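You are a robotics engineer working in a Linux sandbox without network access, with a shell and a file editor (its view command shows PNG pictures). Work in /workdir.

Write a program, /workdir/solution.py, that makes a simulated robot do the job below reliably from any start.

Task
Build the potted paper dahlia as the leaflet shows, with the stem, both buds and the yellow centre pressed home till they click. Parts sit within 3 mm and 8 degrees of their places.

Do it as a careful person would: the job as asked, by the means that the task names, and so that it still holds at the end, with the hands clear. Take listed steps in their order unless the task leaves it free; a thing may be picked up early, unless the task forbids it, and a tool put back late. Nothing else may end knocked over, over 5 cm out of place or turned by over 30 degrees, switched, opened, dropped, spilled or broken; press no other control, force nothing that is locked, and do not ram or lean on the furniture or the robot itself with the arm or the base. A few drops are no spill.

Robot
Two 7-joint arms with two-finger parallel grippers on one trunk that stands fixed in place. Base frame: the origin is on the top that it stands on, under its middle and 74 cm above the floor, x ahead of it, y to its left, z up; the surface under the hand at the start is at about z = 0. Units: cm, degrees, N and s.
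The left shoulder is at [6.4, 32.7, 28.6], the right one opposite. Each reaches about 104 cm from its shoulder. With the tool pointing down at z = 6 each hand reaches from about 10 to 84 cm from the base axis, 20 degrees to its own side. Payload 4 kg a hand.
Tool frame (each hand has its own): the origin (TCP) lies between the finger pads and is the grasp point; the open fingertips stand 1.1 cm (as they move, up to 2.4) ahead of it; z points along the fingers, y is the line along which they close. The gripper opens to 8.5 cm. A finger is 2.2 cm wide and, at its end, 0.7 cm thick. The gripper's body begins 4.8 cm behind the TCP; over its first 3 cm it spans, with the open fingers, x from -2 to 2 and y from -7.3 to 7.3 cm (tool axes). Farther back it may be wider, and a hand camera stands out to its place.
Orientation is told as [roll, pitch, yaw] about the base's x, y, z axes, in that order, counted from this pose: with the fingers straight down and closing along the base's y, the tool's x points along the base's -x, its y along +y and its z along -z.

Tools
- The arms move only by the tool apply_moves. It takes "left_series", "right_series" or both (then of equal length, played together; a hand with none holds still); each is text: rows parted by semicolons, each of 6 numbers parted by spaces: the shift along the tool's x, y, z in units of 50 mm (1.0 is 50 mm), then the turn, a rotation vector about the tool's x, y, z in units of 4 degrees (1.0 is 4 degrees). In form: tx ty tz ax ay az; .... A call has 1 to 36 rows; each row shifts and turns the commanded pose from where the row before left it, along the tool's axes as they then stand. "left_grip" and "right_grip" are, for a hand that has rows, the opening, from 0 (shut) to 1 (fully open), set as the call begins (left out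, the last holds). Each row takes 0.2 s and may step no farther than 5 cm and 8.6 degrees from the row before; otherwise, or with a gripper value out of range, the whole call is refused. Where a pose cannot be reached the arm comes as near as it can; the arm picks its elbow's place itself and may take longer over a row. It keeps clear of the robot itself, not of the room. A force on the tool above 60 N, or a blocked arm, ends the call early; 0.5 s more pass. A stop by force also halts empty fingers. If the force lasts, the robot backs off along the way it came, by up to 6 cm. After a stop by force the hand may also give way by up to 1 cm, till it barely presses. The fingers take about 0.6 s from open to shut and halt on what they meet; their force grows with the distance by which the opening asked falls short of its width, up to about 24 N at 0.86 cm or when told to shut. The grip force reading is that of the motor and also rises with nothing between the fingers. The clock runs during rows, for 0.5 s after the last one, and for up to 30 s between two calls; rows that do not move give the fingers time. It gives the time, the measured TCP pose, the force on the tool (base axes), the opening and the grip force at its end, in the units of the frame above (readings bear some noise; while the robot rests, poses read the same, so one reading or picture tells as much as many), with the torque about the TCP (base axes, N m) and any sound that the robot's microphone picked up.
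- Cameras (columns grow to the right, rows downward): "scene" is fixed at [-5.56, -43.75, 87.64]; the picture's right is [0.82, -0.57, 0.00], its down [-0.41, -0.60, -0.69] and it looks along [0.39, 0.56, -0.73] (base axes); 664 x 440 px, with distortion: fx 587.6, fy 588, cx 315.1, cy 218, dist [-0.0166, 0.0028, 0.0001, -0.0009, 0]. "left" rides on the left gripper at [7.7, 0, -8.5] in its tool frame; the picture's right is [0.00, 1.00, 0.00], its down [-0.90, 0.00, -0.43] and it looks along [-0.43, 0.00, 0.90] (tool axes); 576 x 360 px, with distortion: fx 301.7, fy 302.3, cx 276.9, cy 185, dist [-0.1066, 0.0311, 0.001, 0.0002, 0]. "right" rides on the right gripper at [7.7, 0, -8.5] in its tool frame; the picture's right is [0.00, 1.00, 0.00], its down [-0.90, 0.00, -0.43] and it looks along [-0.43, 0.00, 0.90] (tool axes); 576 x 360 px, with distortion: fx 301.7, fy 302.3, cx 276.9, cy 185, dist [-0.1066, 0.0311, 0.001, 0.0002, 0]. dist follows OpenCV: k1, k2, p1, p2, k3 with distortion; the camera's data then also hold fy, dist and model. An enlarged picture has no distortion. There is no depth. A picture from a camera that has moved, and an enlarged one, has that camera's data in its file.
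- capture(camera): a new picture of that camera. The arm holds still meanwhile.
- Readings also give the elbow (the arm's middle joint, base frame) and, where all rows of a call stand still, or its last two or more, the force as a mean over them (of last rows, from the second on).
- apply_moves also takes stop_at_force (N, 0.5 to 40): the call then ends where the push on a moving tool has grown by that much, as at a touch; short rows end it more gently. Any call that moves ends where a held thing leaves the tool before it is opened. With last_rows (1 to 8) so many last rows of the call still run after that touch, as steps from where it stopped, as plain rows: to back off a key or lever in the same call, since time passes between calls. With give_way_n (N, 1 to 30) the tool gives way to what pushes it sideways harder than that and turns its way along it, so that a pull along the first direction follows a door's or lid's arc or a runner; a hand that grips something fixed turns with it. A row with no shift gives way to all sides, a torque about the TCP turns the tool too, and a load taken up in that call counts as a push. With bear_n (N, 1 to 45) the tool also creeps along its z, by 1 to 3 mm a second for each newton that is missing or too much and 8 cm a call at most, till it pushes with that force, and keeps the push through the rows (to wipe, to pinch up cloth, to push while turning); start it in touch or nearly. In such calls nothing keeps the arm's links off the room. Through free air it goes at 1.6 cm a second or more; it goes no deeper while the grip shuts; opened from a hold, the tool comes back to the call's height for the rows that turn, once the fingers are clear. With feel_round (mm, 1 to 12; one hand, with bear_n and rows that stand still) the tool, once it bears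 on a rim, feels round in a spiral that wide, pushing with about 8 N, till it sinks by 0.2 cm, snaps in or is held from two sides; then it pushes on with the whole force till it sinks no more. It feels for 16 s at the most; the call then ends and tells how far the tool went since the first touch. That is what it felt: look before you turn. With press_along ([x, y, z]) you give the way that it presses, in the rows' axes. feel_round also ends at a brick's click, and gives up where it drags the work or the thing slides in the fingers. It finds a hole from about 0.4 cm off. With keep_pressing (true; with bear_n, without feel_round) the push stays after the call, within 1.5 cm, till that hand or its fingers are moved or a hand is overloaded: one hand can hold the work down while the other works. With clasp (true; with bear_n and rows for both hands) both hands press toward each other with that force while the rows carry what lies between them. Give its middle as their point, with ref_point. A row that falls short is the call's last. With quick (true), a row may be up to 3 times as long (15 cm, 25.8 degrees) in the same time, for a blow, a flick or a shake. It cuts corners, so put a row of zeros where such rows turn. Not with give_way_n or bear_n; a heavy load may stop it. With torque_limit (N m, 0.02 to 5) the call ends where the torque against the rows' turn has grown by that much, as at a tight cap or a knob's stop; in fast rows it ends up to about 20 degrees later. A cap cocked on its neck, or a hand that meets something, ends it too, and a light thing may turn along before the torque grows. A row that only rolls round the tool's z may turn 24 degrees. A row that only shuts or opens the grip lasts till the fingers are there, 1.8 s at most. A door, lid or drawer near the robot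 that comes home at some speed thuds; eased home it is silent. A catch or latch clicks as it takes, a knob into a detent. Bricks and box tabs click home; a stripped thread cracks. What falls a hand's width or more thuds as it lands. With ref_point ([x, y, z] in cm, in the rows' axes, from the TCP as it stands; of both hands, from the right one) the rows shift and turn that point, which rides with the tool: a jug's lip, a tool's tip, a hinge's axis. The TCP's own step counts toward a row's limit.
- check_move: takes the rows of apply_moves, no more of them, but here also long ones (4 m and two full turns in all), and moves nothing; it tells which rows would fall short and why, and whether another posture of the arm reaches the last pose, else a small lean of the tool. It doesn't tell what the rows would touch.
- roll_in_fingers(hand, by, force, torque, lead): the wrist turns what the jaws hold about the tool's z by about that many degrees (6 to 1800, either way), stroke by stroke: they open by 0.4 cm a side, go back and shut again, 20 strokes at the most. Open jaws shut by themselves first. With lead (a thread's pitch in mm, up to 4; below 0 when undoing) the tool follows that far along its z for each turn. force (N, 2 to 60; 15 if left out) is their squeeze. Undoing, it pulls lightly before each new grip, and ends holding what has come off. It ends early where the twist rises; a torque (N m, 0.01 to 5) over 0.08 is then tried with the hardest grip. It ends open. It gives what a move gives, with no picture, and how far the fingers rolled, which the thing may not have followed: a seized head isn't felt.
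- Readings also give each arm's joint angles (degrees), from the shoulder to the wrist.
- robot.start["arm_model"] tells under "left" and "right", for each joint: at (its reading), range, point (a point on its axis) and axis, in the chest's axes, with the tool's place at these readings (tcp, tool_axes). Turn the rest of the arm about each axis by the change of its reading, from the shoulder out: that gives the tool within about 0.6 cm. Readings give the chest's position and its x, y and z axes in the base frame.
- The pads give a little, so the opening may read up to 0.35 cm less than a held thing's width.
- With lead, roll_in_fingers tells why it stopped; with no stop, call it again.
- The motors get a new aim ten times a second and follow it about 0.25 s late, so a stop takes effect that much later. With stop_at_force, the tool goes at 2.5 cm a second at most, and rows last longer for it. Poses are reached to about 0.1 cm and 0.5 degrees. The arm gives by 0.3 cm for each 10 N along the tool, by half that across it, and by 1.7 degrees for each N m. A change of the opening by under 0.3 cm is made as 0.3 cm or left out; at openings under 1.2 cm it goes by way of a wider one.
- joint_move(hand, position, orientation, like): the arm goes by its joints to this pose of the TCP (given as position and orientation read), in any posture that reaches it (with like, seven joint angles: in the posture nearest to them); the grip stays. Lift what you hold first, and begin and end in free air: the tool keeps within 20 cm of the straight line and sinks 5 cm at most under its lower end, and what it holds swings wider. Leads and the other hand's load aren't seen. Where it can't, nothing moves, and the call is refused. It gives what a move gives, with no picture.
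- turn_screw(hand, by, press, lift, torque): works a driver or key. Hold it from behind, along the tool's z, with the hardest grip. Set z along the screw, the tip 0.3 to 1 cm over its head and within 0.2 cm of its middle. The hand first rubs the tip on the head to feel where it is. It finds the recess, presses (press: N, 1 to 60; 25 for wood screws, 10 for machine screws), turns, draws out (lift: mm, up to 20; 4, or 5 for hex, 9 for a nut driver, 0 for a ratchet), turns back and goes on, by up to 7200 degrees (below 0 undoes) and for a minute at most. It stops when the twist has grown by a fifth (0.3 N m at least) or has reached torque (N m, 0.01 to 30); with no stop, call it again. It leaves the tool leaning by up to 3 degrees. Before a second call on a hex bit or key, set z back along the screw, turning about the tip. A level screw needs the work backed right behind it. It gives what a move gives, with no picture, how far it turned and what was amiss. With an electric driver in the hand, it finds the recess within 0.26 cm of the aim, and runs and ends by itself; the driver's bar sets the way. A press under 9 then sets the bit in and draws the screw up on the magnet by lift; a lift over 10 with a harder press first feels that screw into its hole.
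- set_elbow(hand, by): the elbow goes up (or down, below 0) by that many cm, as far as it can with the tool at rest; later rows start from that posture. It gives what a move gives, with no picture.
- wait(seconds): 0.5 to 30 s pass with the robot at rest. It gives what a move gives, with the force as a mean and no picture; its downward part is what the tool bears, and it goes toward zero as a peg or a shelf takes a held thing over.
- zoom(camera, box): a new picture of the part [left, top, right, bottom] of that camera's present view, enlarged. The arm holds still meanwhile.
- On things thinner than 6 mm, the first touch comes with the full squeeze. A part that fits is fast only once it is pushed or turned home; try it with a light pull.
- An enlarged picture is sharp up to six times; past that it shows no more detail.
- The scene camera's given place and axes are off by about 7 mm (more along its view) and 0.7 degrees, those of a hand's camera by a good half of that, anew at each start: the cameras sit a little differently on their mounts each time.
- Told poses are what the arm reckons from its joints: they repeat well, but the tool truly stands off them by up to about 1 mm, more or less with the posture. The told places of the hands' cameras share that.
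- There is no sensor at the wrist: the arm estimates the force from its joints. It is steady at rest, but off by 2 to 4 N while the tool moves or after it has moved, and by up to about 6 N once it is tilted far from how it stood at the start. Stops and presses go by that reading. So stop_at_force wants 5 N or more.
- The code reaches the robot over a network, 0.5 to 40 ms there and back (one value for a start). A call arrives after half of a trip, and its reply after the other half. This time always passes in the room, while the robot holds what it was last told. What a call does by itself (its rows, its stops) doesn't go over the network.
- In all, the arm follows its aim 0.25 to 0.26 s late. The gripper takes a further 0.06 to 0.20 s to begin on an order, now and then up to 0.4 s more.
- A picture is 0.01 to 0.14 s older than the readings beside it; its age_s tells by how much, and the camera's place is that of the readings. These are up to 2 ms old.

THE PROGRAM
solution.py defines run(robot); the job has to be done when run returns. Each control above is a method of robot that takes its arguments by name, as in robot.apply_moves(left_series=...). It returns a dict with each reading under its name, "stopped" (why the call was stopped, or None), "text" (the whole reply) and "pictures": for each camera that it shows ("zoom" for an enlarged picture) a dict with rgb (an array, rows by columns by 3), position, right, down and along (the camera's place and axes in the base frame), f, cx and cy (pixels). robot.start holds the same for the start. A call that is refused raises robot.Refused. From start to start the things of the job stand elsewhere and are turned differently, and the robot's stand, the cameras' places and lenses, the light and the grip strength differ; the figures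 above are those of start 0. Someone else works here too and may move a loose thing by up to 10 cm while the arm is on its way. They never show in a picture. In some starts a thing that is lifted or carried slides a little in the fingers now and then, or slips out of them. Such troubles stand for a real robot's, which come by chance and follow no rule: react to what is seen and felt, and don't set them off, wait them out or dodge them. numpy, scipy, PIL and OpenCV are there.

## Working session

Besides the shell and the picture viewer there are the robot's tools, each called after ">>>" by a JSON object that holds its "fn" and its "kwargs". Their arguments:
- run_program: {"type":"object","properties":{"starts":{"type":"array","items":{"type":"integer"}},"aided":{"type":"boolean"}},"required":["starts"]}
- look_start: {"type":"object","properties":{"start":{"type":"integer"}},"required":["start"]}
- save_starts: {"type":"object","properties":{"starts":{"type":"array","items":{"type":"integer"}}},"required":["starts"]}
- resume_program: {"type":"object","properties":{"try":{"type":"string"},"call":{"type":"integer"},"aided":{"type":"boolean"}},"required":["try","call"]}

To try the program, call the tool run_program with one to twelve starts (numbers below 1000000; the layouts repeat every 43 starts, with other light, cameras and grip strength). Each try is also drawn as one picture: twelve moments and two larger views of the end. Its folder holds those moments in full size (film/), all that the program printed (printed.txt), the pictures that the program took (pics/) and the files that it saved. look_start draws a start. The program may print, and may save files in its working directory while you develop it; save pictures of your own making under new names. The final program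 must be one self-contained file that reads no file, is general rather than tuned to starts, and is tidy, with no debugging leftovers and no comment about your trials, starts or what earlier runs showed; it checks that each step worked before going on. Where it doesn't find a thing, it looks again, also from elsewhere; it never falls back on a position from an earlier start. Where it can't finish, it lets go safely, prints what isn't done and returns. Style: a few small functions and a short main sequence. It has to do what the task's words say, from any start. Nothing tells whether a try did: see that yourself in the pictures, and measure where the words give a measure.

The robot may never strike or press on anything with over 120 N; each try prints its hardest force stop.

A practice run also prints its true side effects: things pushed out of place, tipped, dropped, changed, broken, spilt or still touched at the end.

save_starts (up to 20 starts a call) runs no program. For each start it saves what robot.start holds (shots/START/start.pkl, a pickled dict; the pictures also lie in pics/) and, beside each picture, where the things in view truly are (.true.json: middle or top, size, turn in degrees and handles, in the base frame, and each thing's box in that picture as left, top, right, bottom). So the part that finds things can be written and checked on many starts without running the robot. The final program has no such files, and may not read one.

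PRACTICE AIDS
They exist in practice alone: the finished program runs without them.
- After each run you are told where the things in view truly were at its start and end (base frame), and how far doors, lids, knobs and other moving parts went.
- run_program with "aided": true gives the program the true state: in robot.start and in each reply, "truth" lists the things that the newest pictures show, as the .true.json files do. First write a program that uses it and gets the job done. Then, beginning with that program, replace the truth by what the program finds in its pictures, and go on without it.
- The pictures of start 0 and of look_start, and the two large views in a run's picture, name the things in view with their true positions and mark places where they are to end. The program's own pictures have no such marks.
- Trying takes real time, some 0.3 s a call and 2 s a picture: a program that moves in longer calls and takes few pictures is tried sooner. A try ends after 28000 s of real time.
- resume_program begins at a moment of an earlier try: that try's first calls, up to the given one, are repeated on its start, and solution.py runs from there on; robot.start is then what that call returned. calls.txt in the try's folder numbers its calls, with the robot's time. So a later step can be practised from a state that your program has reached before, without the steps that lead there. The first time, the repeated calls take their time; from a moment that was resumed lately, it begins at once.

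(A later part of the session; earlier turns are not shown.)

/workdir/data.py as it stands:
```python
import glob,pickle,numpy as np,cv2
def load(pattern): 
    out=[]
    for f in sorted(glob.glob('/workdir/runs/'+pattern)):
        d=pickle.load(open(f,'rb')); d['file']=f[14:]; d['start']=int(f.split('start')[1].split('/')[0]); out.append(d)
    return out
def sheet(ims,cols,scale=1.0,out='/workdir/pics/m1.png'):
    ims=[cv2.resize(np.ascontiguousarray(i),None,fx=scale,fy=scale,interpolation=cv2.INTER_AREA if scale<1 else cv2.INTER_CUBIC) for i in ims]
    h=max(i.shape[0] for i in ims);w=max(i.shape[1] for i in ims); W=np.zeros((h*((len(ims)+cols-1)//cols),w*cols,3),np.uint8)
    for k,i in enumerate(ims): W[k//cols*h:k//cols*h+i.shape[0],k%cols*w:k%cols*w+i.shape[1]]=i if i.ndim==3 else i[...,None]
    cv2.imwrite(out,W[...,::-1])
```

```bash
cd /workdir && ls runs | tail -60 | tr '\n' ' '; echo; ls runs | grep -E '^04[0-2]' | sed 's/.*start//' | awk '{printf "%d ", $1%43}'; echo; cat tr.py sq.sh lv.py x5.py x6.py
```

```text
038_start77 038_start78 038_start80 038_start81 038_start82 039_start1 039_start11 039_start2 039_start20 039_start3 039_start4 039_start41 039_start6 039_start7 039_start8 040_start1 040_start11 040_start2 040_start20 040_start3 040_start4 040_start41 040_start6 040_start7 040_start8 041_start1032 041_start1036 041_start1040 041_start1044 041_start1048 041_start1052 041_start1056 041_start1060 041_start1064 041_start1068 041_start1072 041_start1073 042_start2065 042_start2069 042_start2073 042_start2077 042_start2081 042_start2085 042_start2089 042_start2093 042_start2097 042_start2101 042_start2103 042_start2106 043_start1048 043_start2085 043_start2097 044_start2085 045_start1048 045_start2085 046_start2085 046_start2097 047_start1048 047_start2085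 047_start2097 
1 11 2 20 3 4 41 6 7 8 0 4 8 12 16 20 24 28 32 36 40 41 1 5 9 13 17 21 25 29 33 37 39 42 
import sys,re
# context before each trouble
run=sys.argv[1]; n=int(sys.argv[2]) if len(sys.argv)>2 else 6; mx=int(sys.argv[3]) if len(sys.argv)>3 else 99
L=[l.rstrip() for l in open(f'runs/{run}/log.txt')]
L=[l for l in L if not re.search(r'measure v\d+ \w+ [a-z ]+ 0\.5 ',l)]
keep=set(); k=0
for i,l in enumerate(L):
    if 'TROUBLE' in l and k<mx:
        k+=1; j=i
        while j>0 and 'TAKE' not in L[j] and i-j<n: j-=1
        keep|=set(range(j,i+1))
for i in sorted(keep):
    l=L[i].replace("stopped in row","row").replace(" heard None","").replace("'stop_at_force': 6","touch").replace(" hand)",")"); print(re.sub(r' +',' ',l)[:190])
#!/bin/bash
# compact log: sq.sh run from-pattern to-pattern
sed -n "/$2/,/${3:-END}/p" runs/$1/log.txt | grep -Ev "measure v[0-9]+ \w+ [a-z ]+ 0\.5 |pot v" | sed -e "s/stopped in row/row/; s/ heard None//; s/'stop_at_force': 6/touch/; s/ hand)/)/; s/  */ /g; s/| row [0-9]* ([a-z]*): FORCE//" | cut -c1-170
"""live-run helpers"""
import pickle,glob,sys,numpy as np,cv2
from data import sheet
from clean import *
import clean as c
NAMES={'dahlia stem':STEM,'dahlia bud':BUD,'leaf ring':LEAF,'large petal ring':LARGE,'medium petal ring':MEDIUM,'small petal ring':SMALL,'dahlia centre':CENTRE,'plaster-filled pot':POT}
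KINDS={k.name:k for k in NAMES.values()}
def V(run,n):
    d=pickle.load(open(f'/workdir/runs/{run}/v{n:03d}.pkl','rb')); v=View(d,d['eye'],d['axes'],d['wood']); v.d=d; return v
def fits(run):
    out=[]
    with open(f'/workdir/runs/{run}/fits.pkl','rb') as f:
        while True:
            try: out.append(pickle.load(f))
            except EOFError: return out
def draw(v,P=None,col=(0,255,255),gamma=.75,label=None,im=None):
    if im is None: im=(255*np.clip(v.rgb/255,0,1)**gamma).astype(np.uint8).copy()
    if P is not None:
        for u in v.pixels(P):
            if np.abs(u).max()<5000: cv2.circle(im,tuple(int(x) for x in np.round(u*16)),20,col,-1,cv2.LINE_AA,4)
    if label: cv2.putText(im,label,(4,16),0,.55,(255,255,255),2); cv2.putText(im,label,(4,16),0,.55,(0,0,0),1)
    return im
def show(items,cols=3,scale=.75):
    ims=[]
    for run,n in items:
        v=V(run,n); F=[f for f in fits(run) if n in f['views']]; P=None
        if F: f=max(F,key=lambda f:f['match']); P=round_edges(Shape(*f['shape']),Pose(*f['pose']),v.eye)[0]
        ims.append(draw(v,P,label=f'{run[4:]} v{n}'))
    sheet(ims,cols,scale)
if __name__=='__main__':
    it=[];run=None
    for a in sys.argv[1:]:
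        if 'start' in a: run=a
        else: it.append((run,int(a)))
    show(it)
ORDER=(STEM,SMALL,BUD,BUD,LEAF,LARGE,MEDIUM,CENTRE); SMALL.seat=14.5
_left={STEM:1,SMALL:3}; _rng=None
_take=take
def take(bench,part,grasp):
    kind=part.kind
    if kind is SMALL and part.pose.axis[2]<.9: _left[SMALL]=0
    hand=_take(bench,part,grasp)
    if _left.get(kind):
        _left[kind]-=1
        p=grasp.visit.path; h=_rng.uniform(5,25); way=unit(p[4]-p[5])
        hand.move([*p[1:4],p[5]+way*h] if h<10 else [p[1],p[3]+(p[0]-p[3])*min(1,(h-10)/max(p[0][2]-p[3][2],1))])
        z=hand.read('position')[2]; hand.load=None
        d=turn(UP,_rng.uniform(0,360))@X*_rng.choice([0,1,3])+4*UP
        hand.follow(hand.aim[0]+d,hand.aim[1],1.5,gap=hand.read('finger_gap')+.6); hand.aim=hand.pose()
        _log('EXP dropped',kind.name,f'from {z:.0f}')
        raise Trouble('dropped on purpose')
    return hand
def _run(robot):
    global _rng
    _rng=np.random.default_rng(int(abs(robot.start['right_position'][0]*100+robot.start['left_position'][0]*1000)))
    bench=Bench(robot)
    for kind in ORDER[:2]:
        ok=persist(bench,kind); _log('EXP RESULT',kind.name,ok)
        if not ok: break
    clear_hands(bench)
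    for hand in bench.hands.values(): hand.park()
_left={STEM:1}; _rng=None; _in=[]
_take=take
def take(bench,part,grasp):
    kind=part.kind
    hand=_take(bench,part,grasp)
    if _left.get(kind):
        _left[kind]-=1
        p=grasp.visit.path; h=_rng.uniform(8,20)
        hand.move([p[1],p[3]+(h-10)*UP+turn(UP,_rng.uniform(0,360))@X*4]); hand.move(hand.aim[0],turn(X,_rng.uniform(-12,12))@hand.aim[1])
        z=hand.read('position')[2]; hand.load=None
        d=turn(UP,_rng.uniform(0,360))@X*_rng.choice([3,5])+4*UP
        hand.follow(hand.aim[0]+d,hand.aim[1],1.5,gap=hand.read('finger_gap')+.6); hand.aim=hand.pose()
        _log('EXP dropped',kind.name,f'from {z:.0f}')
        raise Trouble('dropped on purpose')
    return hand
_enter=enter
def enter(bench,hand,seat):
    kind=hand.load.kind
    if kind in _in:
        _in.remove(kind)
        if kind is STEM:
            pr=Hand.press
            def no(self,f,*a,**k):
                if f==30: raise Trouble('x')
                return pr(self,f,*a,**k)
            Hand.press=no
            try: _enter(bench,hand,seat)
            except Trouble: pass
            Hand.press=pr
        else: _enter(bench,hand,seat)
        hand.load=None; hand.grip(hand.read('finger_gap')+.6); hand.move(hand.aim[0]+4*UP,step=1.5)
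        _log('EXP left in place',kind.name); raise Trouble('left on purpose')
    return _enter(bench,hand,seat)
def _run(robot):
    global _rng
    _rng=np.random.default_rng(int(abs(robot.start['right_position'][0]*100+robot.start['left_position'][0]*1000)))
    _in.extend([(STEM,BUD,LEAF,LARGE,MEDIUM,SMALL,CENTRE)[i] for i in _rng.choice(7,3,replace=False)]); _log('EXP in place',[k.name for k in _in])
    bench=Bench(robot)
    for kind in ORDER:
        ok=persist(bench,kind); _log('EXP RESULT',kind.name,ok)
        if not ok or not _in: break
    clear_hands(bench)
    for hand in bench.hands.values(): hand.park()
```

>>> {"fn": "run_program", "kwargs": {"starts": [3012,3016,3020,3024,3028,3032,3036,3040,3044,3048,3025,3033]}}

```text
start 3012: the program ran to its end; ended at 669 s after 339 calls; force stops 0; side effects: none; picture: runs/048_start3012/film.png
truly, at the start (base frame, cm): plaster-filled pot middle [16.7, 15.0, 3.8], turned 77.0 degrees; leaf ring middle [23.8, 39.9, 0.7], turned -85.0 degrees; large petal ring middle [18.3, -20.1, 1.3], turned 6.0 degrees; medium petal ring middle [31.6, 8.3, 1.6], turned -11.0 degrees; small petal ring middle [39.7, 23.3, 1.6], turned 160.0 degrees; dahlia stem middle [39.1, -18.2, 8.6], turned -78.0 degrees; dahlia bud middle [30.7, -6.5, 0.8], turned -47.0 degrees; dahlia bud middle [45.5, 5.0, 0.8], turned -49.0 degrees; dahlia centre middle [15.0, 28.1, 1.0], turned 88.0 degrees; drilled block middle [39.1, -18.2, 1.4], turned -78.0 degrees; leaflet middle [64.1, 9.8, 13.3], turned -83.0 degrees; ribbon reel middle [58.5, 56.5, 1.1], turned -90.0 degrees; ribbon reel middle [56.5, 63.5, 1.1], turned -90.0 degrees; crepe fold middle [67.0, 55.0, 1.8], turned -89.0 degrees; ribbon reel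 middle [51.0, 69.0, 1.1], turned -90.0 degrees; crepe fold middle [67.0, 55.0, 0.6], turned -94.0 degrees
truly, at the end (base frame, cm): leaf ring middle [16.8, 14.6, 15.2], turned -83.0 degrees; large petal ring middle [16.6, 15.0, 17.2], turned 142.0 degrees; medium petal ring middle [16.8, 15.1, 18.8], turned 65.0 degrees; small petal ring middle [16.8, 15.0, 20.2], turned 131.0 degrees; dahlia stem middle [16.7, 15.0, 13.3], turned -19.0 degrees; dahlia bud middle [17.4, 17.9, 8.8], turned 47.0 degrees; dahlia centre middle [16.7, 15.0, 21.5], turned -34.0 degrees
the large ring is no longer where it was

start 3016: the program ran to its end; ended at 654 s after 326 calls; force stops 0; side effects: none; picture: runs/048_start3016/film.png
truly, at the start (base frame, cm): plaster-filled pot middle [34.8, -4.0, 3.8], turned 176.0 degrees; leaf ring middle [29.0, 24.3, 0.7], turned -40.0 degrees; large petal ring middle [32.6, -20.5, 1.3], turned -93.0 degrees; medium petal ring middle [13.7, -2.8, 1.6], turned -77.0 degrees; small petal ring middle [48.0, 9.5, 1.6], turned -129.0 degrees; dahlia stem middle [47.3, -16.5, 8.6], turned -95.0 degrees; dahlia bud middle [16.6, -19.2, 0.8], turned -149.0 degrees; dahlia bud middle [48.2, -36.7, 0.8], turned -135.0 degrees; dahlia centre middle [40.6, 4.9, 1.0], turned -14.0 degrees; drilled block middle [47.3, -16.5, 1.4], turned -95.0 degrees; leaflet middle [64.9, 0.0, 13.3], turned -90.0 degrees; dye tub middle [72.0, -41.5, 2.7], turned -115.0 degrees; dye tub middle [74.0, -36.0, 2.7], turned -80.0 degrees
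truly, at the end (base frame, cm): plaster-filled pot middle [34.8, -4.0, 3.8], turned 176.0 degrees; leaf ring middle [34.9, -3.7, 15.2], turned 69.0 degrees; large petal ring middle [34.7, -4.0, 17.2], turned -157.0 degrees; medium petal ring middle [34.8, -4.1, 18.8], turned -70.0 degrees; small petal ring middle [34.8, -4.0, 20.2], turned -9.0 degrees; dahlia stem middle [34.8, -4.0, 13.3], turned -80.0 degrees; dahlia bud middle [31.8, -3.8, 8.8], turned -140.0 degrees; dahlia bud middle [37.8, -4.2, 8.8], turned -30.0 degrees; dahlia centre middle [34.8, -4.0, 21.5], turned -89.0 degrees
the medium ring is no longer where it was

start 3020: the program ran to its end; ended at 648 s after 326 calls; force stops 0; side effects: none; picture: runs/048_start3020/film.png
truly, at the start (base frame, cm): plaster-filled pot middle [13.8, 18.7, 3.8], turned -177.0 degrees; leaf ring middle [23.3, 42.0, 0.7], turned 79.0 degrees; medium petal ring middle [25.7, 3.9, 1.6], turned 28.0 degrees; small petal ring middle [43.1, 36.0, 1.6], turned -10.0 degrees; dahlia stem middle [39.1, -15.7, 8.6], turned -113.0 degrees; dahlia bud middle [41.0, 16.6, 0.8], turned -145.0 degrees; dahlia bud middle [43.7, -1.4, 0.8], turned -165.0 degrees; dahlia centre middle [36.4, 8.8, 1.0], turned -48.0 degrees; leaflet middle [61.9, 6.1, 13.3], turned -94.0 degrees; drilled block middle [39.1, -15.7, 1.4], turned -113.0 degrees; ribbon reel middle [58.5, 56.5, 1.1], turned -90.0 degrees; ribbon reel middle [56.5, 63.5, 1.1], turned -90.0 degrees; ribbon reel middle [51.0, 69.0, 1.1], turned -90.0 degrees; ribbon reel middle [58.0, 70.0, 1.1], turned -90.0 degrees; crepe fold middle [67.0, 55.0, 1.8], turned -89.0 degrees; crepe fold middle [67.0, 55.0, 0.6], turned -94.0 degrees
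truly, at the end (base frame, cm): plaster-filled pot middle [13.8, 18.8, 3.8], turned -177.0 degrees; leaf ring middle [14.0, 19.1, 15.2], turned 73.0 degrees; large petal ring middle [13.9, 18.8, 17.2], turned 52.0 degrees; medium petal ring middle [13.8, 18.6, 18.8], turned -119.0 degrees; small petal ring middle [13.8, 18.7, 20.2], turned -45.0 degrees; dahlia stem middle [13.8, 18.8, 13.3], turned 20.0 degrees; dahlia bud middle [16.8, 18.9, 8.8], turned -37.0 degrees; dahlia centre middle [13.8, 18.8, 21.5], turned -34.0 degrees
the small ring is no longer where it was

start 3024: the program ran to its end; ended at 582 s after 319 calls; force stops 0; side effects: none; picture: runs/048_start3024/film.png
truly, at the start (base frame, cm): plaster-filled pot middle [17.6, 11.2, 3.8], turned 11.0 degrees; leaf ring middle [29.5, 48.1, 0.7], turned -1.0 degrees; large petal ring middle [19.2, -15.8, 1.3], turned -156.0 degrees; medium petal ring middle [25.5, 28.5, 1.6], turned -141.0 degrees; small petal ring middle [43.4, 33.8, 1.6], turned 167.0 degrees; dahlia stem middle [37.0, -13.3, 8.6], turned -102.0 degrees; dahlia bud middle [50.5, -19.4, 0.8], turned 6.0 degrees; dahlia bud middle [51.9, -11.9, 0.8], turned 28.0 degrees; dahlia centre middle [28.8, 7.9, 1.0], turned -37.0 degrees; drilled block middle [37.0, -13.3, 1.4], turned -102.0 degrees; leaflet middle [66.0, 16.0, 13.3], turned -93.0 degrees; dye tub middle [72.0, -26.5, 2.7], turned -115.0 degrees; dye tub middle [74.0, -21.0, 2.7], turned -80.0 degrees
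truly, at the end (base frame, cm): plaster-filled pot middle [17.6, 11.2, 3.8], turned 11.0 degrees; leaf ring middle [17.5, 10.8, 15.2], turned -108.0 degrees; large petal ring middle [17.7, 11.1, 17.2], turned -35.0 degrees; medium petal ring middle [17.8, 11.2, 18.8], turned -22.0 degrees; small petal ring middle [17.6, 11.2, 20.2], turned 32.0 degrees; dahlia stem middle [17.6, 11.2, 13.3], turned -42.0 degrees; dahlia bud middle [20.6, 11.8, 8.8], turned 28.0 degrees; dahlia bud middle [14.7, 10.7, 8.8], turned -124.0 degrees; dahlia centre middle [17.6, 11.2, 21.5], turned 32.0 degrees

start 3028: the program ran to its end; ended at 619 s after 322 calls; force stops 0; side effects: none; picture: runs/048_start3028/film.png
truly, at the start (base frame, cm): plaster-filled pot middle [32.7, 8.1, 3.8], turned 80.0 degrees; leaf ring middle [43.0, 40.2, 0.7], turned 1.0 degrees; large petal ring middle [19.7, -13.6, 1.3], turned -68.0 degrees; medium petal ring middle [23.0, 29.4, 1.6], turned -8.0 degrees; small petal ring middle [18.8, 17.6, 1.6], turned -15.0 degrees; dahlia stem middle [43.7, -14.5, 8.6], turned -82.0 degrees; dahlia bud middle [48.9, 16.8, 0.8], turned 28.0 degrees; dahlia bud middle [47.7, 10.6, 0.8], turned 147.0 degrees; dahlia centre middle [32.0, 28.3, 1.0], turned 76.0 degrees; drilled block middle [43.7, -14.5, 1.4], turned -82.0 degrees; ribbon reel middle [63.5, 61.5, 1.1], turned -90.0 degrees; leaflet middle [69.0, 11.8, 13.3], turned -91.0 degrees; crepe fold middle [72.0, 60.0, 1.8], turned -89.0 degrees; ribbon reel middle [61.5, 68.5, 1.1], turned -90.0 degrees; crepe fold middle [72.0, 60.0, 0.6], turned -94.0 degrees; ribbon reel middle [56.0, 74.0, 1.1], turned -90.0 degrees
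truly, at the end (base frame, cm): plaster-filled pot middle [32.7, 8.1, 3.8], turned 80.0 degrees; leaf ring middle [32.6, 8.4, 15.2], turned 110.0 degrees; large petal ring middle [32.7, 8.0, 17.2], turned -113.0 degrees; medium petal ring middle [32.7, 8.2, 18.8], turned 112.0 degrees; small petal ring middle [32.8, 8.1, 20.2], turned 152.0 degrees; dahlia stem middle [32.7, 8.1, 13.3], turned -38.0 degrees; dahlia bud middle [33.3, 11.1, 8.8], turned 45.0 degrees; dahlia bud middle [32.2, 5.2, 8.8], turned -58.0 degrees; dahlia centre middle [32.7, 8.1, 21.5], turned -77.0 degrees
the fingers missed the leaf ring

start 3032: the program ran to its end; ended at 760 s after 376 calls; force stops 0; side effects: none; picture: runs/048_start3032/film.png
truly, at the start (base frame, cm): plaster-filled pot middle [27.5, -0.1, 3.8], turned 176.0 degrees; leaf ring middle [32.2, 47.9, 0.7], turned -130.0 degrees; large petal ring middle [27.9, -20.8, 1.3], turned -143.0 degrees; medium petal ring middle [37.5, 25.4, 1.6], turned 172.0 degrees; small petal ring middle [18.7, 15.7, 1.6], turned -35.0 degrees; dahlia stem middle [46.8, -16.1, 8.6], turned -85.0 degrees; dahlia bud middle [42.3, -27.4, 0.8], turned -78.0 degrees; dahlia bud middle [51.5, -5.7, 0.8], turned 37.0 degrees; dahlia centre middle [13.7, 0.1, 1.0], turned 11.0 degrees; drilled block middle [46.8, -16.1, 1.4], turned -85.0 degrees; leaflet middle [69.5, 2.2, 13.3], turned -94.0 degrees; dye tub middle [72.0, -31.5, 2.7], turned -115.0 degrees; dye tub middle [74.0, -26.0, 2.7], turned -80.0 degrees; plaster tub middle [73.0, -43.0, 4.0], turned -90.0 degrees; dye tub middle [67.0, -53.0, 2.7], turned -70.0 degrees
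truly, at the end (base frame, cm): plaster-filled pot middle [27.4, -0.2, 3.8], turned 176.0 degrees; leaf ring middle [27.1, -0.1, 15.2], turned 170.0 degrees; large petal ring middle [27.4, -0.1, 17.2], turned 158.0 degrees; medium petal ring middle [27.4, -0.1, 18.8], turned 170.0 degrees; small petal ring middle [27.4, -0.1, 20.2], turned -75.0 degrees; dahlia stem middle [27.4, -0.2, 13.3], turned -161.0 degrees; dahlia bud middle [30.4, -0.4, 8.8], turned 30.0 degrees; dahlia bud middle [24.5, 0.1, 8.8], turned -178.0 degrees; dahlia centre middle [27.4, -0.2, 21.5], turned -24.0 degrees
the right arm did not get where it was to go
the small ring is no longer where it was

start 3036: the program ran to its end; ended at 751 s after 348 calls; force stops 0; side effects: none; picture: runs/048_start3036/film.png
truly, at the start (base frame, cm): plaster-filled pot middle [25.7, 9.4, 3.8], turned -72.0 degrees; leaf ring middle [16.4, 49.4, 0.7], turned -87.0 degrees; large petal ring middle [18.9, -10.9, 1.3], turned 19.0 degrees; medium petal ring middle [31.9, 26.2, 1.6], turned -105.0 degrees; small petal ring middle [13.0, 22.2, 1.6], turned -78.0 degrees; dahlia stem middle [35.7, -9.4, 8.6], turned -91.0 degrees; dahlia bud middle [39.7, 9.7, 0.8], turned 138.0 degrees; dahlia bud middle [36.6, -23.6, 0.8], turned -138.0 degrees; dahlia centre middle [46.4, 0.1, 1.0], turned -152.0 degrees; leaflet middle [60.3, 4.8, 13.3], turned -92.0 degrees; drilled block middle [35.7, -9.4, 1.4], turned -91.0 degrees
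truly, at the end (base frame, cm): plaster-filled pot middle [25.7, 9.4, 3.8], turned -72.0 degrees; leaf ring middle [25.7, 9.0, 15.2], turned -98.0 degrees; large petal ring middle [25.8, 9.3, 17.2], turned -23.0 degrees; medium petal ring middle [40.1, 3.6, 2.7], turned 39.0 degrees; small petal ring middle [13.0, 22.2, 1.6], turned -78.0 degrees; dahlia stem middle [25.7, 9.4, 13.3], turned 83.0 degrees; dahlia bud middle [24.8, 12.2, 8.8], turned 45.0 degrees; dahlia bud middle [26.7, 6.5, 8.8], turned -56.0 degrees; dahlia centre middle [45.9, 33.2, 1.0], turned 138.0 degrees
the medium ring slipped out of the fingers
the medium ring is no longer where it was
the medium ring is no longer where it was
the medium ring is no longer where it was
the medium ring is no longer where it was
the medium ring is no longer where it was
not built in: medium ring, small ring, centre

start 3040: the program ran to its end; ended at 572 s after 299 calls; force stops 0; side effects: none; picture: runs/048_start3040/film.png
truly, at the start (base frame, cm): plaster-filled pot middle [37.8, 7.5, 3.8], turned -173.0 degrees; leaf ring middle [24.5, 47.2, 0.7], turned 85.0 degrees; large petal ring middle [26.1, -16.8, 1.3], turned 140.0 degrees; medium petal ring middle [41.6, 28.5, 1.6], turned 138.0 degrees; small petal ring middle [23.4, 21.0, 1.6], turned -163.0 degrees; dahlia stem middle [46.5, -10.0, 8.6], turned -87.0 degrees; dahlia bud middle [50.7, 11.0, 0.8], turned 162.0 degrees; dahlia bud middle [21.2, -1.5, 0.8], turned 99.0 degrees; dahlia centre middle [27.0, 13.4, 1.0], turned -80.0 degrees; drilled block middle [46.5, -10.0, 1.4], turned -87.0 degrees; leaflet middle [67.0, 9.7, 13.3], turned -85.0 degrees; dye tub middle [74.0, -21.0, 2.7], turned -80.0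 degrees; dye tub middle [72.0, -26.5, 2.7], turned -115.0 degrees
truly, at the end (base frame, cm): plaster-filled pot middle [37.8, 7.5, 3.8], turned -173.0 degrees; leaf ring middle [37.9, 7.8, 15.2], turned 69.0 degrees; large petal ring middle [37.8, 7.4, 17.2], turned -100.0 degrees; medium petal ring middle [37.8, 7.4, 18.8], turned -104.0 degrees; small petal ring middle [37.8, 7.5, 20.2], turned 19.0 degrees; dahlia stem middle [37.8, 7.5, 13.3], turned -87.0 degrees; dahlia bud middle [40.8, 7.9, 8.8], turned -39.0 degrees; dahlia bud middle [34.8, 7.2, 8.8], turned -141.0 degrees; dahlia centre middle [37.8, 7.5, 21.5], turned -78.0 degrees

start 3044: the program ran to its end; ended at 554 s after 291 calls; force stops 0; side effects: none; picture: runs/048_start3044/film.png
truly, at the start (base frame, cm): plaster-filled pot middle [36.2, 9.1, 3.8], turned -149.0 degrees; leaf ring middle [27.1, 48.0, 0.7], turned -113.0 degrees; large petal ring middle [24.7, -17.6, 1.3], turned -34.0 degrees; medium petal ring middle [47.3, 26.4, 1.6], turned 89.0 degrees; small petal ring middle [19.0, 18.6, 1.6], turned -95.0 degrees; dahlia stem middle [40.3, -12.3, 8.6], turned -97.0 degrees; dahlia bud middle [52.6, 7.2, 0.8], turned -37.0 degrees; dahlia bud middle [21.8, 7.4, 0.8], turned 96.0 degrees; dahlia centre middle [47.0, -5.4, 1.0], turned 57.0 degrees; drilled block middle [40.3, -12.3, 1.4], turned -97.0 degrees; leaflet middle [67.6, 7.2, 13.3], turned -89.0 degrees
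truly, at the end (base frame, cm): plaster-filled pot middle [36.2, 9.1, 3.8], turned -149.0 degrees; leaf ring middle [36.4, 8.8, 15.2], turned -54.0 degrees; large petal ring middle [36.2, 9.0, 17.2], turned -78.0 degrees; medium petal ring middle [36.3, 9.2, 18.8], turned 84.0 degrees; small petal ring middle [36.3, 9.1, 20.2], turned 85.0 degrees; dahlia stem middle [36.2, 9.1, 13.3], turned 10.0 degrees; dahlia bud middle [33.6, 7.6, 8.8], turned -121.0 degrees; dahlia centre middle [36.2, 9.1, 21.5], turned -65.0 degrees

start 3048: the program ran to its end; ended at 628 s after 315 calls; force stops 0; side effects: none; picture: runs/048_start3048/film.png
truly, at the start (base frame, cm): plaster-filled pot middle [40.7, 3.2, 3.8], turned -89.0 degrees; leaf ring middle [32.8, 34.6, 0.7], turned -110.0 degrees; large petal ring middle [19.6, -8.0, 1.3], turned -108.0 degrees; medium petal ring middle [34.1, 16.5, 1.6], turned 92.0 degrees; small petal ring middle [19.9, 14.5, 1.6], turned -80.0 degrees; dahlia stem middle [37.5, -20.0, 8.6], turned -90.0 degrees; dahlia bud middle [28.9, -33.2, 0.8], turned -80.0 degrees; dahlia bud middle [43.8, -25.2, 0.8], turned 142.0 degrees; dahlia centre middle [25.0, 5.4, 1.0], turned -158.0 degrees; drilled block middle [37.5, -20.0, 1.4], turned -90.0 degrees; leaflet middle [63.8, 0.2, 13.3], turned -92.0 degrees; dye tub middle [69.0, -31.0, 2.7], turned -80.0 degrees; dye tub middle [67.0, -36.5, 2.7], turned -115.0 degrees; plaster tub middle [68.0, -48.0, 4.0], turned -90.0 degrees
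truly, at the end (base frame, cm): plaster-filled pot middle [40.7, 3.2, 3.8], turned -89.0 degrees; leaf ring middle [40.5, 2.9, 15.2], turned -112.0 degrees; large petal ring middle [40.6, 3.2, 17.2], turned -157.0 degrees; medium petal ring middle [40.8, 3.4, 18.8], turned 70.0 degrees; small petal ring middle [40.7, 3.3, 20.2], turned 146.0 degrees; dahlia stem middle [40.7, 3.2, 13.3], turned 5.0 degrees; dahlia bud middle [40.8, 0.2, 8.8], turned -45.0 degrees; dahlia centre middle [40.7, 3.2, 21.5], turned 94.0 degrees

start 3025: the program ran to its end; ended at 565 s after 287 calls; force stops 0; side effects: none; picture: runs/048_start3025/film.png
truly, at the start (base frame, cm): plaster-filled pot middle [27.5, -9.6, 3.8], turned -38.0 degrees; leaf ring middle [33.0, 12.4, 0.7], turned 177.0 degrees; medium petal ring middle [44.8, -6.9, 1.6], turned 80.0 degrees; small petal ring middle [31.8, -22.7, 1.6], turned 107.0 degrees; dahlia stem middle [46.0, -49.2, 8.6], turned -79.0 degrees; dahlia bud middle [23.6, -41.0, 0.8], turned -159.0 degrees; dahlia bud middle [46.3, -34.5, 0.8], turned 120.0 degrees; dahlia centre middle [36.4, -54.8, 1.0], turned -88.0 degrees; drilled block middle [46.0, -49.2, 1.4], turned -79.0 degrees; dye tub middle [72.0, -66.5, 2.7], turned -115.0 degrees; dye tub middle [74.0, -61.0, 2.7], turned -80.0 degrees; plaster tub middle [73.0, -78.0, 4.0], turned -90.0 degrees; leaflet middle [66.2, -26.2, 13.3], turned -91.0 degrees; dye tub middle [67.0, -88.0, 2.7], turned -70.0 degrees
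truly, at the end (base frame, cm): plaster-filled pot middle [27.6, -9.6, 3.8], turned -38.0 degrees; leaf ring middle [27.7, -10.0, 15.2], turned -65.0 degrees; large petal ring middle [27.5, -9.6, 17.2], turned 145.0 degrees; medium petal ring middle [27.5, -9.7, 18.8], turned -123.0 degrees; small petal ring middle [27.6, -9.6, 20.2], turned -43.0 degrees; dahlia stem middle [27.6, -9.6, 13.3], turned 90.0 degrees; dahlia bud middle [30.0, -11.4, 8.8], turned -51.0 degrees; dahlia centre middle [27.6, -9.6, 21.5], turned -31.0 degrees

start 3033: the program ran to its end; ended at 666 s after 349 calls; force stops 0; side effects: none; picture: runs/048_start3033/film.png
truly, at the start (base frame, cm): plaster-filled pot middle [19.1, 14.6, 3.8], turned -67.0 degrees; leaf ring middle [33.5, 45.7, 0.7], turned 91.0 degrees; large petal ring middle [25.6, -19.8, 1.3], turned -168.0 degrees; medium petal ring middle [35.7, 20.6, 1.6], turned -124.0 degrees; small petal ring middle [29.9, 0.3, 1.6], turned 4.0 degrees; dahlia stem middle [44.5, -14.1, 8.6], turned -68.0 degrees; dahlia bud middle [43.1, 4.1, 0.8], turned 14.0 degrees; dahlia bud middle [46.7, -25.4, 0.8], turned 87.0 degrees; dahlia centre middle [13.1, 2.3, 1.0], turned -167.0 degrees; drilled block middle [44.5, -14.1, 1.4], turned -68.0 degrees; leaflet middle [63.5, 6.8, 13.3], turned -90.0 degrees
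truly, at the end (base frame, cm): plaster-filled pot middle [19.1, 14.6, 3.8], turned -67.0 degrees; leaf ring middle [19.4, 14.6, 15.2], turned 5.0 degrees; large petal ring middle [19.2, 14.6, 17.2], turned 28.0 degrees; medium petal ring middle [19.0, 14.5, 18.8], turned -145.0 degrees; small petal ring middle [19.1, 14.5, 20.2], turned 35.0 degrees; dahlia stem middle [19.1, 14.6, 13.3], turned -24.0 degrees; dahlia bud middle [20.2, 11.8, 8.8], turned -26.0 degrees; dahlia bud middle [17.9, 17.4, 8.8], turned 44.0 degrees; dahlia centre middle [19.1, 14.6, 21.5], turned -60.0 degrees
the medium ring is no longer where it was
```

```bash
cd /workdir; python3 tr.py 048_start3036 8 3; echo; python3 tr.py 048_start3028 8; echo; python3 tr.py 048_start3032 8; grep -h squeezed runs/048_*/log.txt | awk '{print $(NF-2), $NF}' | sort -n | tr '\n' ';'; grep -c crack runs/048_*/log.txt
```

```text
[225 420] TAKE medium ring -1 cost 0.2 width 1.8 lean -0 (31.9 26.3 3.3)
[229 453] measure v72 right medium ring 0.3 q 0.45 mid (32.03 26.28 1.64) tilt 0 az -180
[231 454] measure v73 right medium ring 0.15 q 0.45 mid (32.04 26.31 1.70) tilt 0 az -180
[234 459] right {touch} (32.07 26.41 3.45) F (1 -2 1) gap 2.36 | row 9 (right): FORCE
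[239 466] grip v74 medium ring q 0.36 F 22.2 gap 1.72 at (0.00 0.01 1.92) lean (-1.1 -0.2) tilt 1
[241 474] carried cost 0.0 (25.7 9.4 20.5)
[247 481] right {} (36.17 2.77 29.55) F (0 -1 -2) gap 0.0 heard thud | row 4 (right): the held thing left the tool
[247 481] TROUBLE sight_seat the medium ring slipped out of the fingers
[263 514] TAKE medium ring 1 cost 0.1 width 1.8 lean -0 (40.6 4.0 3.3)
[267 530] measure v83 left medium ring 0.3 q 0.09 mid (40.13 4.53 1.61) tilt 0 az -180
[267 530] TROUBLE take the medium ring is no longer where it was
[283 566] TAKE medium ring -1 cost 1.5 width 1.8 lean -16 (40.5 4.1 3.4)
[286 574] measure v91 right medium ring 0.3 q 0.23 mid (40.36 3.15 1.61) tilt 0 az -180
[286 574] TROUBLE take the medium ring is no longer where it was

[141 244] TAKE leaf ring 1 cost 0.2 width 1.8 lean -0 (42.5 39.9 2.9)
[144 252] measure v60 left leaf ring 0.3 q 0.46 mid (42.51 40.12 0.69) tilt 0 az -180
[146 254] measure v61 left leaf ring 0.15 q 0.46 mid (42.32 40.39 0.71) tilt 0 az -180
[149 259] left {touch} (42.36 40.42 2.89) F (2 -0 -1) gap 2.39 | row 9 (left): FORCE
[151 260] TROUBLE take the fingers missed the leaf ring

[151 298] TAKE bud -1 cost 13.7 width 2.45 lean 50 (20.1 28.4 2.7)
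[154 316] TROUBLE take the right arm did not get where it was to go
[295 603] TAKE small ring -1 cost 0.1 width 4.95 lean -0 (18.6 15.6 3.3)
[298 608] measure v92 right small ring 0.3 q 0.43 mid (18.67 15.79 1.62) tilt 0 az -180
[300 610] measure v93 right small ring 0.15 q 0.02 mid (18.58 15.82 1.63) tilt 0 az -180
[300 610] TROUBLE take the small ring is no longer where it was
2.31 17.1;2.31 18.6;2.32 15.5;2.32 16.9;2.35 14.6;2.35 19.4;2.36 11.8;2.36 12.1;2.36 16.3;2.37 12.4;2.37 12.8;2.39 12.3;2.39 16.1;2.39 16.4;2.39 17.9;2.39 21.0;2.4 14.6;2.4 15.5;2.4 15.7;2.4 16.1;2.41 13.7;2.41 13.7;2.41 19.1;2.41 19.7;2.41 19.9;2.45 13.9;4.75 14.8;4.75 9.3;4.8 12.0;4.8 15.7;4.83 12.6;4.84 15.1;4.85 15.0;4.88 13.0;4.9 13.7;4.9 15.4;4.91 16.1;runs/048_start3012/log.txt:0
runs/048_start3016/log.txt:0
runs/048_start3020/log.txt:0
runs/048_start3024/log.txt:0
runs/048_start3025/log.txt:0
runs/048_start3028/log.txt:0
runs/048_start3032/log.txt:0
runs/048_start3033/log.txt:0
runs/048_start3036/log.txt:0
runs/048_start3040/log.txt:0
runs/048_start3044/log.txt:0
runs/048_start3048/log.txt:0
```

View /workdir/runs/048_start3036/film.png

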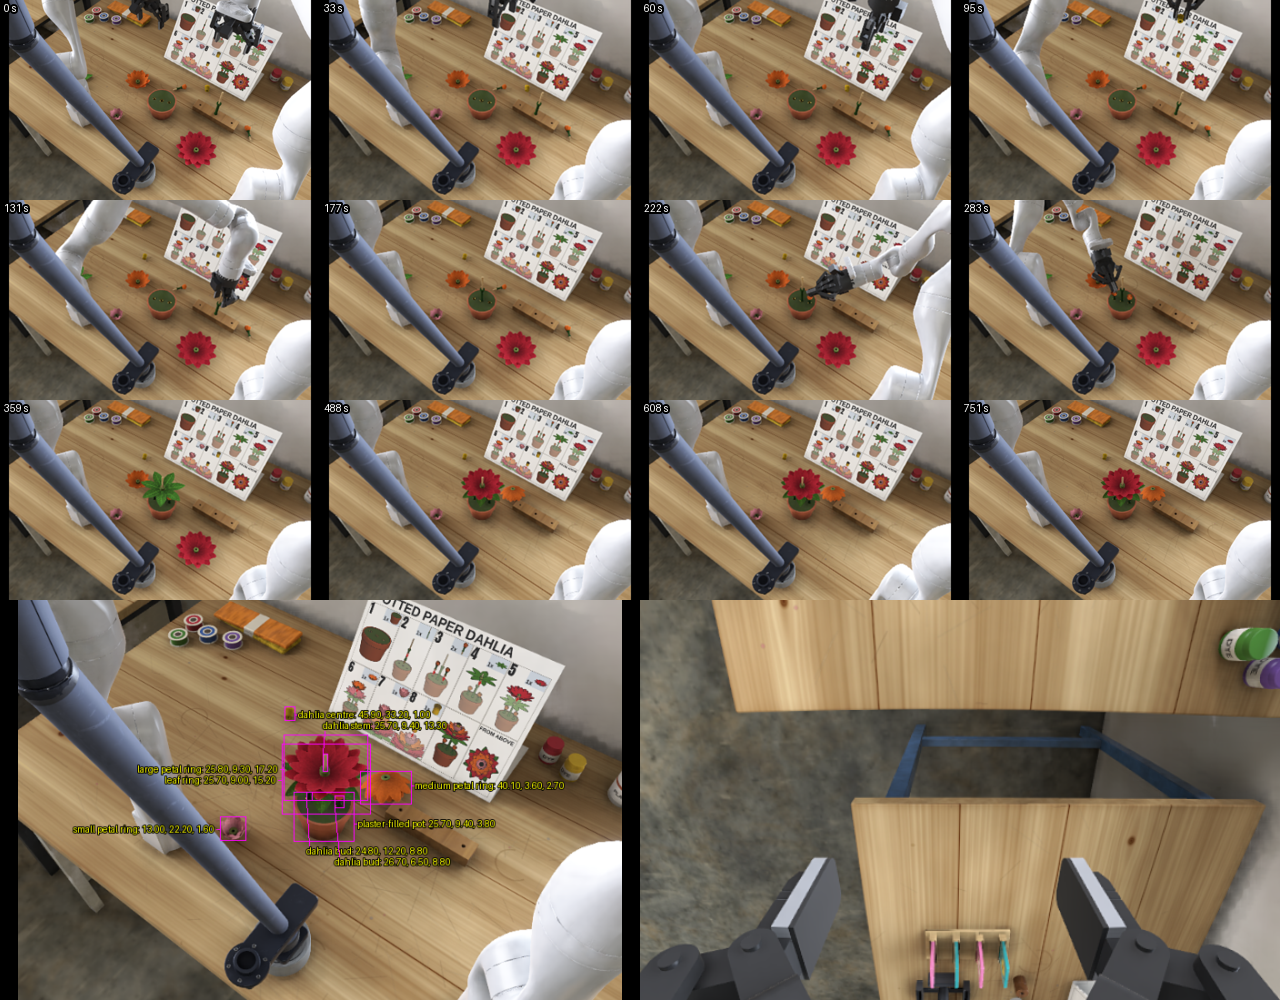

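```bash
cd /workdir && grep -E "measure|TAKE|TROUBLE" runs/048_start3036/log.txt | sed -n '/slipped/,$p' | head -30; python3 lv.py 048_start3036 77 78 82 83 90 91; sed -n '/\[151 260\]/,+1p' runs/048_start3028/log.txt; sed -n '145,153p' runs/048_start3028/calls.txt | cut -c1-250
```

```text
[247  481] TROUBLE sight_seat the medium ring slipped out of the fingers
[253  495] measure v77 left medium ring 0.5 q 0.36 mid (40.64 4.03 1.60) tilt 0 az -180
[254  495] measure v78 left small ring 0.5 q 0.42 mid (12.93 22.05 1.60) tilt 0 az -180
[255  495] measure v79 left centre 0.5 q 0.44 mid (45.87 33.08 1.05) tilt 84 az -153
[263  514] TAKE medium ring 1 cost 0.1 width 1.8 lean -0 (40.6 4.0 3.3)
[267  530] measure v83 left medium ring 0.3 q 0.09 mid (40.13 4.53 1.61) tilt 0 az -180
[267  530] TROUBLE take the medium ring is no longer where it was
[274  548] measure v85 left medium ring 0.5 q 0.37 mid (40.59 3.96 1.61) tilt 0 az -180
[275  548] measure v86 left small ring 0.5 q 0.42 mid (12.89 21.97 1.60) tilt 0 az -180
[276  548] measure v87 left centre 0.5 q 0.45 mid (45.81 32.98 1.05) tilt 84 az -153
[283  566] TAKE medium ring -1 cost 1.5 width 1.8 lean -16 (40.5 4.1 3.4)
[286  574] measure v91 right medium ring 0.3 q 0.23 mid (40.36 3.15 1.61) tilt 0 az -180
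[286  574] TROUBLE take the medium ring is no longer where it was
[292  589] measure v93 left medium ring 0.5 q 0.36 mid (40.65 4.05 1.60) tilt 0 az -180
[293  589] measure v94 left small ring 0.5 q 0.42 mid (12.90 22.02 1.60) tilt 0 az -180
[294  589] measure v95 left centre 0.5 q 0.45 mid (45.83 33.09 1.05) tilt 84 az -153
[302  608] TAKE medium ring 1 cost 1.5 width 1.8 lean -16 (40.5 3.9 3.4)
[306  621] measure v99 left medium ring 0.3 q 0.23 mid (40.62 4.42 1.61) tilt 0 az -180
[306  621] TROUBLE take the medium ring is no longer where it was
[313  636] measure v101 left medium ring 0.5 q 0.36 mid (40.67 3.99 1.60) tilt 0 az -180
[314  636] measure v102 left small ring 0.5 q 0.41 mid (12.96 22.01 1.60) tilt 0 az -180
[315  636] measure v103 left centre 0.5 q 0.45 mid (45.89 33.05 1.05) tilt 84 az -152
[322  654] TAKE medium ring -1 cost 2.4 width 1.8 lean 16 (40.6 4.2 3.4)
[325  672] measure v107 right medium ring 0.3 q 0.05 mid (40.49 4.30 1.61) tilt 0 az -180
[325  672] TROUBLE take the medium ring is no longer where it was
[331  695] measure v109 left medium ring 0.5 q 0.37 mid (40.64 4.01 1.60) tilt 0 az -180
[332  695] measure v110 left small ring 0.5 q 0.42 mid (12.92 22.02 1.60) tilt 0 az -180
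[333  695] measure v111 left centre 0.5 q 0.45 mid (45.86 33.06 1.05) tilt 84 az -153
[341  714] TAKE medium ring 1 cost 2.6 width 1.8 lean 16 (40.5 3.9 3.4)
[345  735] measure v115 left medium ring 0.3 q 0.05 mid (40.35 3.66 1.61) tilt 0 az -180
145 253.6 s apply_moves
146 253.7 s zoom
147 254.7 s apply_moves
148 256.2 s apply_moves
149 258.6 s apply_moves
150 259.4 s apply_moves
151 260.5 s apply_moves
152 261.6 s apply_moves
153 264.6 s apply_moves
```

View /workdir/pics/m1.png

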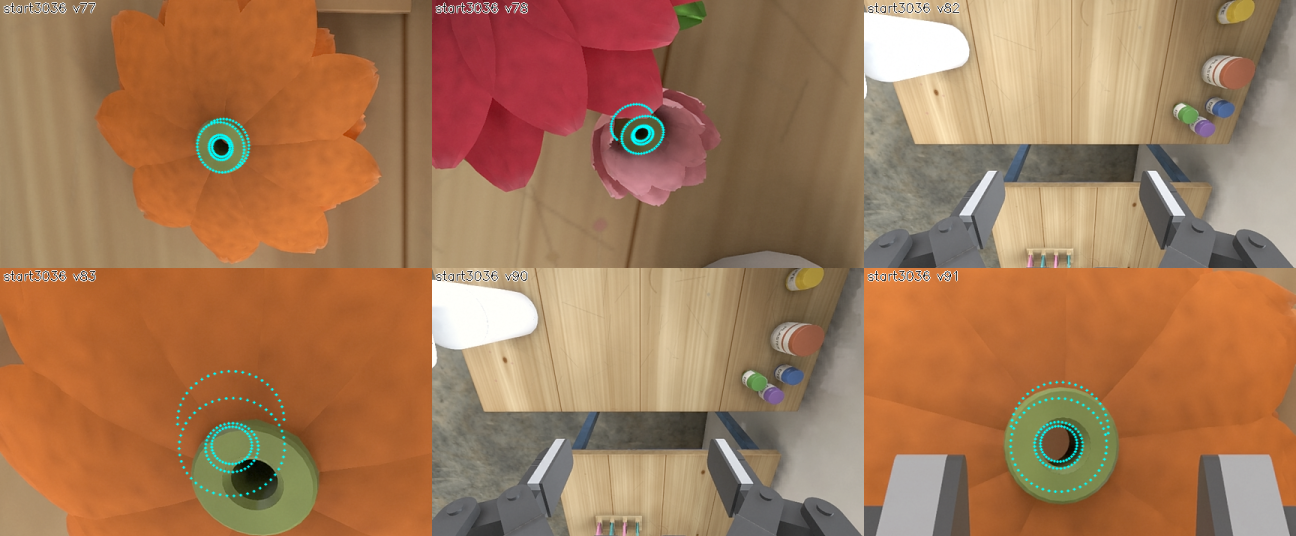

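```bash
cd /workdir && grep -H "slipped" runs/*/log.txt | sed 's/runs\///; s/\/log.txt//' | cut -c1-140; ls runs | wc -l; grep -l "entered" runs/*/log.txt | wc -l; cat slides.py | head -40; cat t22.py; cat ed.py; cat data.py | head -40
```

```text
023_start0:[167  296] TROUBLE carry the medium ring slipped out of the fingers
026_start0:[ 79  168] TROUBLE build_in the bud slipped out of the fingers
026_start0:[136  310] TROUBLE enter the bud slipped out of the fingers
026_start1:[128  254] TROUBLE build_in the bud slipped out of the fingers
026_start1:[244  602] TROUBLE build_in the bud slipped out of the fingers
026_start10:[ 80  155] TROUBLE build_in the bud slipped out of the fingers
026_start10:[237  705] TROUBLE take the bud slipped out of the fingers
026_start11:[123  253] TROUBLE build_in the bud slipped out of the fingers
026_start2:[100  180] TROUBLE build_in the bud slipped out of the fingers
026_start2:[293  790] TROUBLE carry the bud slipped out of the fingers
026_start2:[319  840] TROUBLE build_in the bud slipped out of the fingers
026_start3:[ 81  178] TROUBLE build_in the bud slipped out of the fingers
026_start4:[ 99  179] TROUBLE build_in the bud slipped out of the fingers
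026_start5:[ 75  160] TROUBLE build_in the bud slipped out of the fingers
026_start6:[129  271] TROUBLE build_in the bud slipped out of the fingers
026_start7:[ 79  164] TROUBLE build_in the bud slipped out of the fingers
026_start8:[ 77  160] TROUBLE build_in the bud slipped out of the fingers
026_start9:[ 79  153] TROUBLE build_in the bud slipped out of the fingers
028_start0:[200  392] TROUBLE sight_seat the medium ring slipped out of the fingers
028_start0:[283  593] TROUBLE clear_hands the medium ring slipped out of the fingers
028_start11:[277  605] TROUBLE take the medium ring slipped out of the fingers
028_start36:[117  210] TROUBLE enter the bud slipped out of the fingers
028_start9:[183  356] TROUBLE sight_seat the leaf ring slipped out of the fingers
028_start9:[217  428] TROUBLE sight_seat the leaf ring slipped out of the fingers
028_start9:[273  560] TROUBLE sight_seat the leaf ring slipped out of the fingers
028_start9:[307  638] TROUBLE sight_seat the leaf ring slipped out of the fingers
029_start0:[ 99  136] EXP the medium ring slipped out of the fingers
029_start0:[132  193] EXP the medium ring slipped out of the fingers
030_start0:[223  394] TROUBLE take the medium ring slipped out of the fingers
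030_start10:[271  432] TROUBLE put_down the bud slipped out of the fingers
031_start65:[284  557] TROUBLE take the medium ring slipped out of the fingers
031_start65:[315  631] TROUBLE clear_hands the medium ring slipped out of the fingers
031_start65:[384  786] TROUBLE clear_hands the medium ring slipped out of the fingers
031_start83:[162  299] TROUBLE take the large ring slipped out of the fingers
031_start85:[294  544] TROUBLE carry the medium ring slipped out of the fingers
034_start1:[ 57   89] TROUBLE take the medium ring slipped out of the fingers
034_start1:[ 57   89] EXP the medium ring slipped out of the fingers
034_start7:[106  183] TROUBLE take the leaf ring slipped out of the fingers
034_start7:[106  183] EXP the leaf ring slipped out of the fingers
034_start7:[190  308] TROUBLE take the medium ring slipped out of the fingers
034_start7:[190  308] EXP the medium ring slipped out of the fingers
034_start8:[136  234] TROUBLE take the medium ring slipped out of the fingers
034_start8:[136  234] EXP the medium ring slipped out of the fingers
038_start69:[298  590] TROUBLE take the centre slipped out of the fingers
039_start2:[ 68  115] TROUBLE put_down the centre slipped out of the fingers
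039_start7:[112  224] TROUBLE take the stem slipped out of the fingers
039_start7:[426  803] TROUBLE take the stem slipped out of the fingers
040_start1:[176  300] TROUBLE take the stem slipped out of the fingers
040_start2:[436  765] TROUBLE sight_seat the medium ring slipped out of the fingers
040_start2:[525  938] TROUBLE take the centre slipped out of the fingers
041_start1036:[297  573] TROUBLE sight_seat the medium ring slipped out of the fingers
041_start1068:[ 58   89] TROUBLE take the centre slipped out of the fingers
042_start2065:[267  531] TROUBLE carry the medium ring slipped out of the fingers
042_start2097:[280  471] TROUBLE carry the small ring slipped out of the fingers
048_start3036:[247  481] TROUBLE sight_seat the medium ring slipped out of the fingers
196
116
import sys,re,glob
for f in sorted(glob.glob(f'runs/{sys.argv[1]}/log.txt'),key=lambda f:int(f.split('start')[1].split('/')[0])):
    out=[];cur=None
    for l in open(f):
        if 'TAKE' in l: cur=[l[11:].split()[1][:4]]; out.append(cur)
        m=re.search(r'grip v.* F ([\d.]+) .*TRUE \((\S+) (\S+) (\S+)\) tilt (\d+)',l)
        if m and cur: cur.append((float(m[1]),float(m[2]),float(m[4])))
        if 'left the tool' in l and cur: cur.append('LEFT'+('p' if 'bear_n' in l else '!!'))
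        if 'crack' in l and cur: cur.append('CRACK'+('p' if 'bear_n' in l else ''))
    s=''
    for c in out:
        T=[x for x in c[1:] if isinstance(x,tuple)]
        s+=' | '+c[0]
        if T: s+=f" F{T[0][0]:.0f}"+(f">{T[-1][0]:.0f}" if abs(T[-1][0]-T[0][0])>3 else '')+''.join(f" ({t[1]-T[0][1]:.1f},{t[2]-T[0][2]:.1f})" if max(abs(t[1]-T[0][1]),abs(t[2]-T[0][2]))>.17 else ' .' for t in T[1:])
        s+=''.join(' '+x for x in c[1:] if isinstance(x,str))
    print(f.split('start')[1].split('/')[0],s)
from lv import *
import sys
ims=[]
for r in sys.argv[2:]:
    best=None
    for f in sorted(glob.glob(f'runs/{r}/v*.pkl'))[::-1][:70]:
        d=pickle.load(open(f,'rb'))
        if d['f']>400 or d.get('wood') is None: continue
        T=[t for t in d.get('truth') or [] if t['name']==sys.argv[1]]
        if not T: continue
        v=V(r,int(f[-7:-4])); p=v.pixels(np.array(T[0]['centre'])); s=np.linalg.norm(p-(288,150))
        if best is None or s<best[0]: best=(s,v,p,T[0],f[-7:-4])
    s,v,p,t,n=best; x,y=p.astype(int); im=cv2.copyMakeBorder(draw(v),90,90,90,90,0)[y:y+180,x:x+180]
    ims.append(draw(v,im=cv2.resize(im,None,fx=2,fy=2,interpolation=cv2.INTER_CUBIC),label=f"{r[4:]} v{n} tilt {t['tilt']}"))
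sheet(ims,5,1)
def sub(f,a,b,n=1):
    f='src/'+f if not f.startswith(('dbg','t_')) else f
    s=open(f).read(); assert s.count(a)>=1,(f,a); open(f,'w').write(s.replace(a,b) if n==0 else s.replace(a,b,n))
def between(f,a,b,new):
    f='src/'+f if not f.startswith(('dbg','t_')) else f
    s=open(f).read(); i=s.index(a); j=s.index(b,i) if b else len(s); open(f,'w').write(s[:i]+new+s[j:])
import glob,pickle,numpy as np,cv2
def load(pattern): 
    out=[]
    for f in sorted(glob.glob('/workdir/runs/'+pattern)):
        d=pickle.load(open(f,'rb')); d['file']=f[14:]; d['start']=int(f.split('start')[1].split('/')[0]); out.append(d)
    return out
def sheet(ims,cols,scale=1.0,out='/workdir/pics/m1.png'):
    ims=[cv2.resize(np.ascontiguousarray(i),None,fx=scale,fy=scale,interpolation=cv2.INTER_AREA if scale<1 else cv2.INTER_CUBIC) for i in ims]
    h=max(i.shape[0] for i in ims);w=max(i.shape[1] for i in ims); W=np.zeros((h*((len(ims)+cols-1)//cols),w*cols,3),np.uint8)
    for k,i in enumerate(ims): W[k//cols*h:k//cols*h+i.shape[0],k%cols*w:k%cols*w+i.shape[1]]=i if i.ndim==3 else i[...,None]
    cv2.imwrite(out,W[...,::-1])
```

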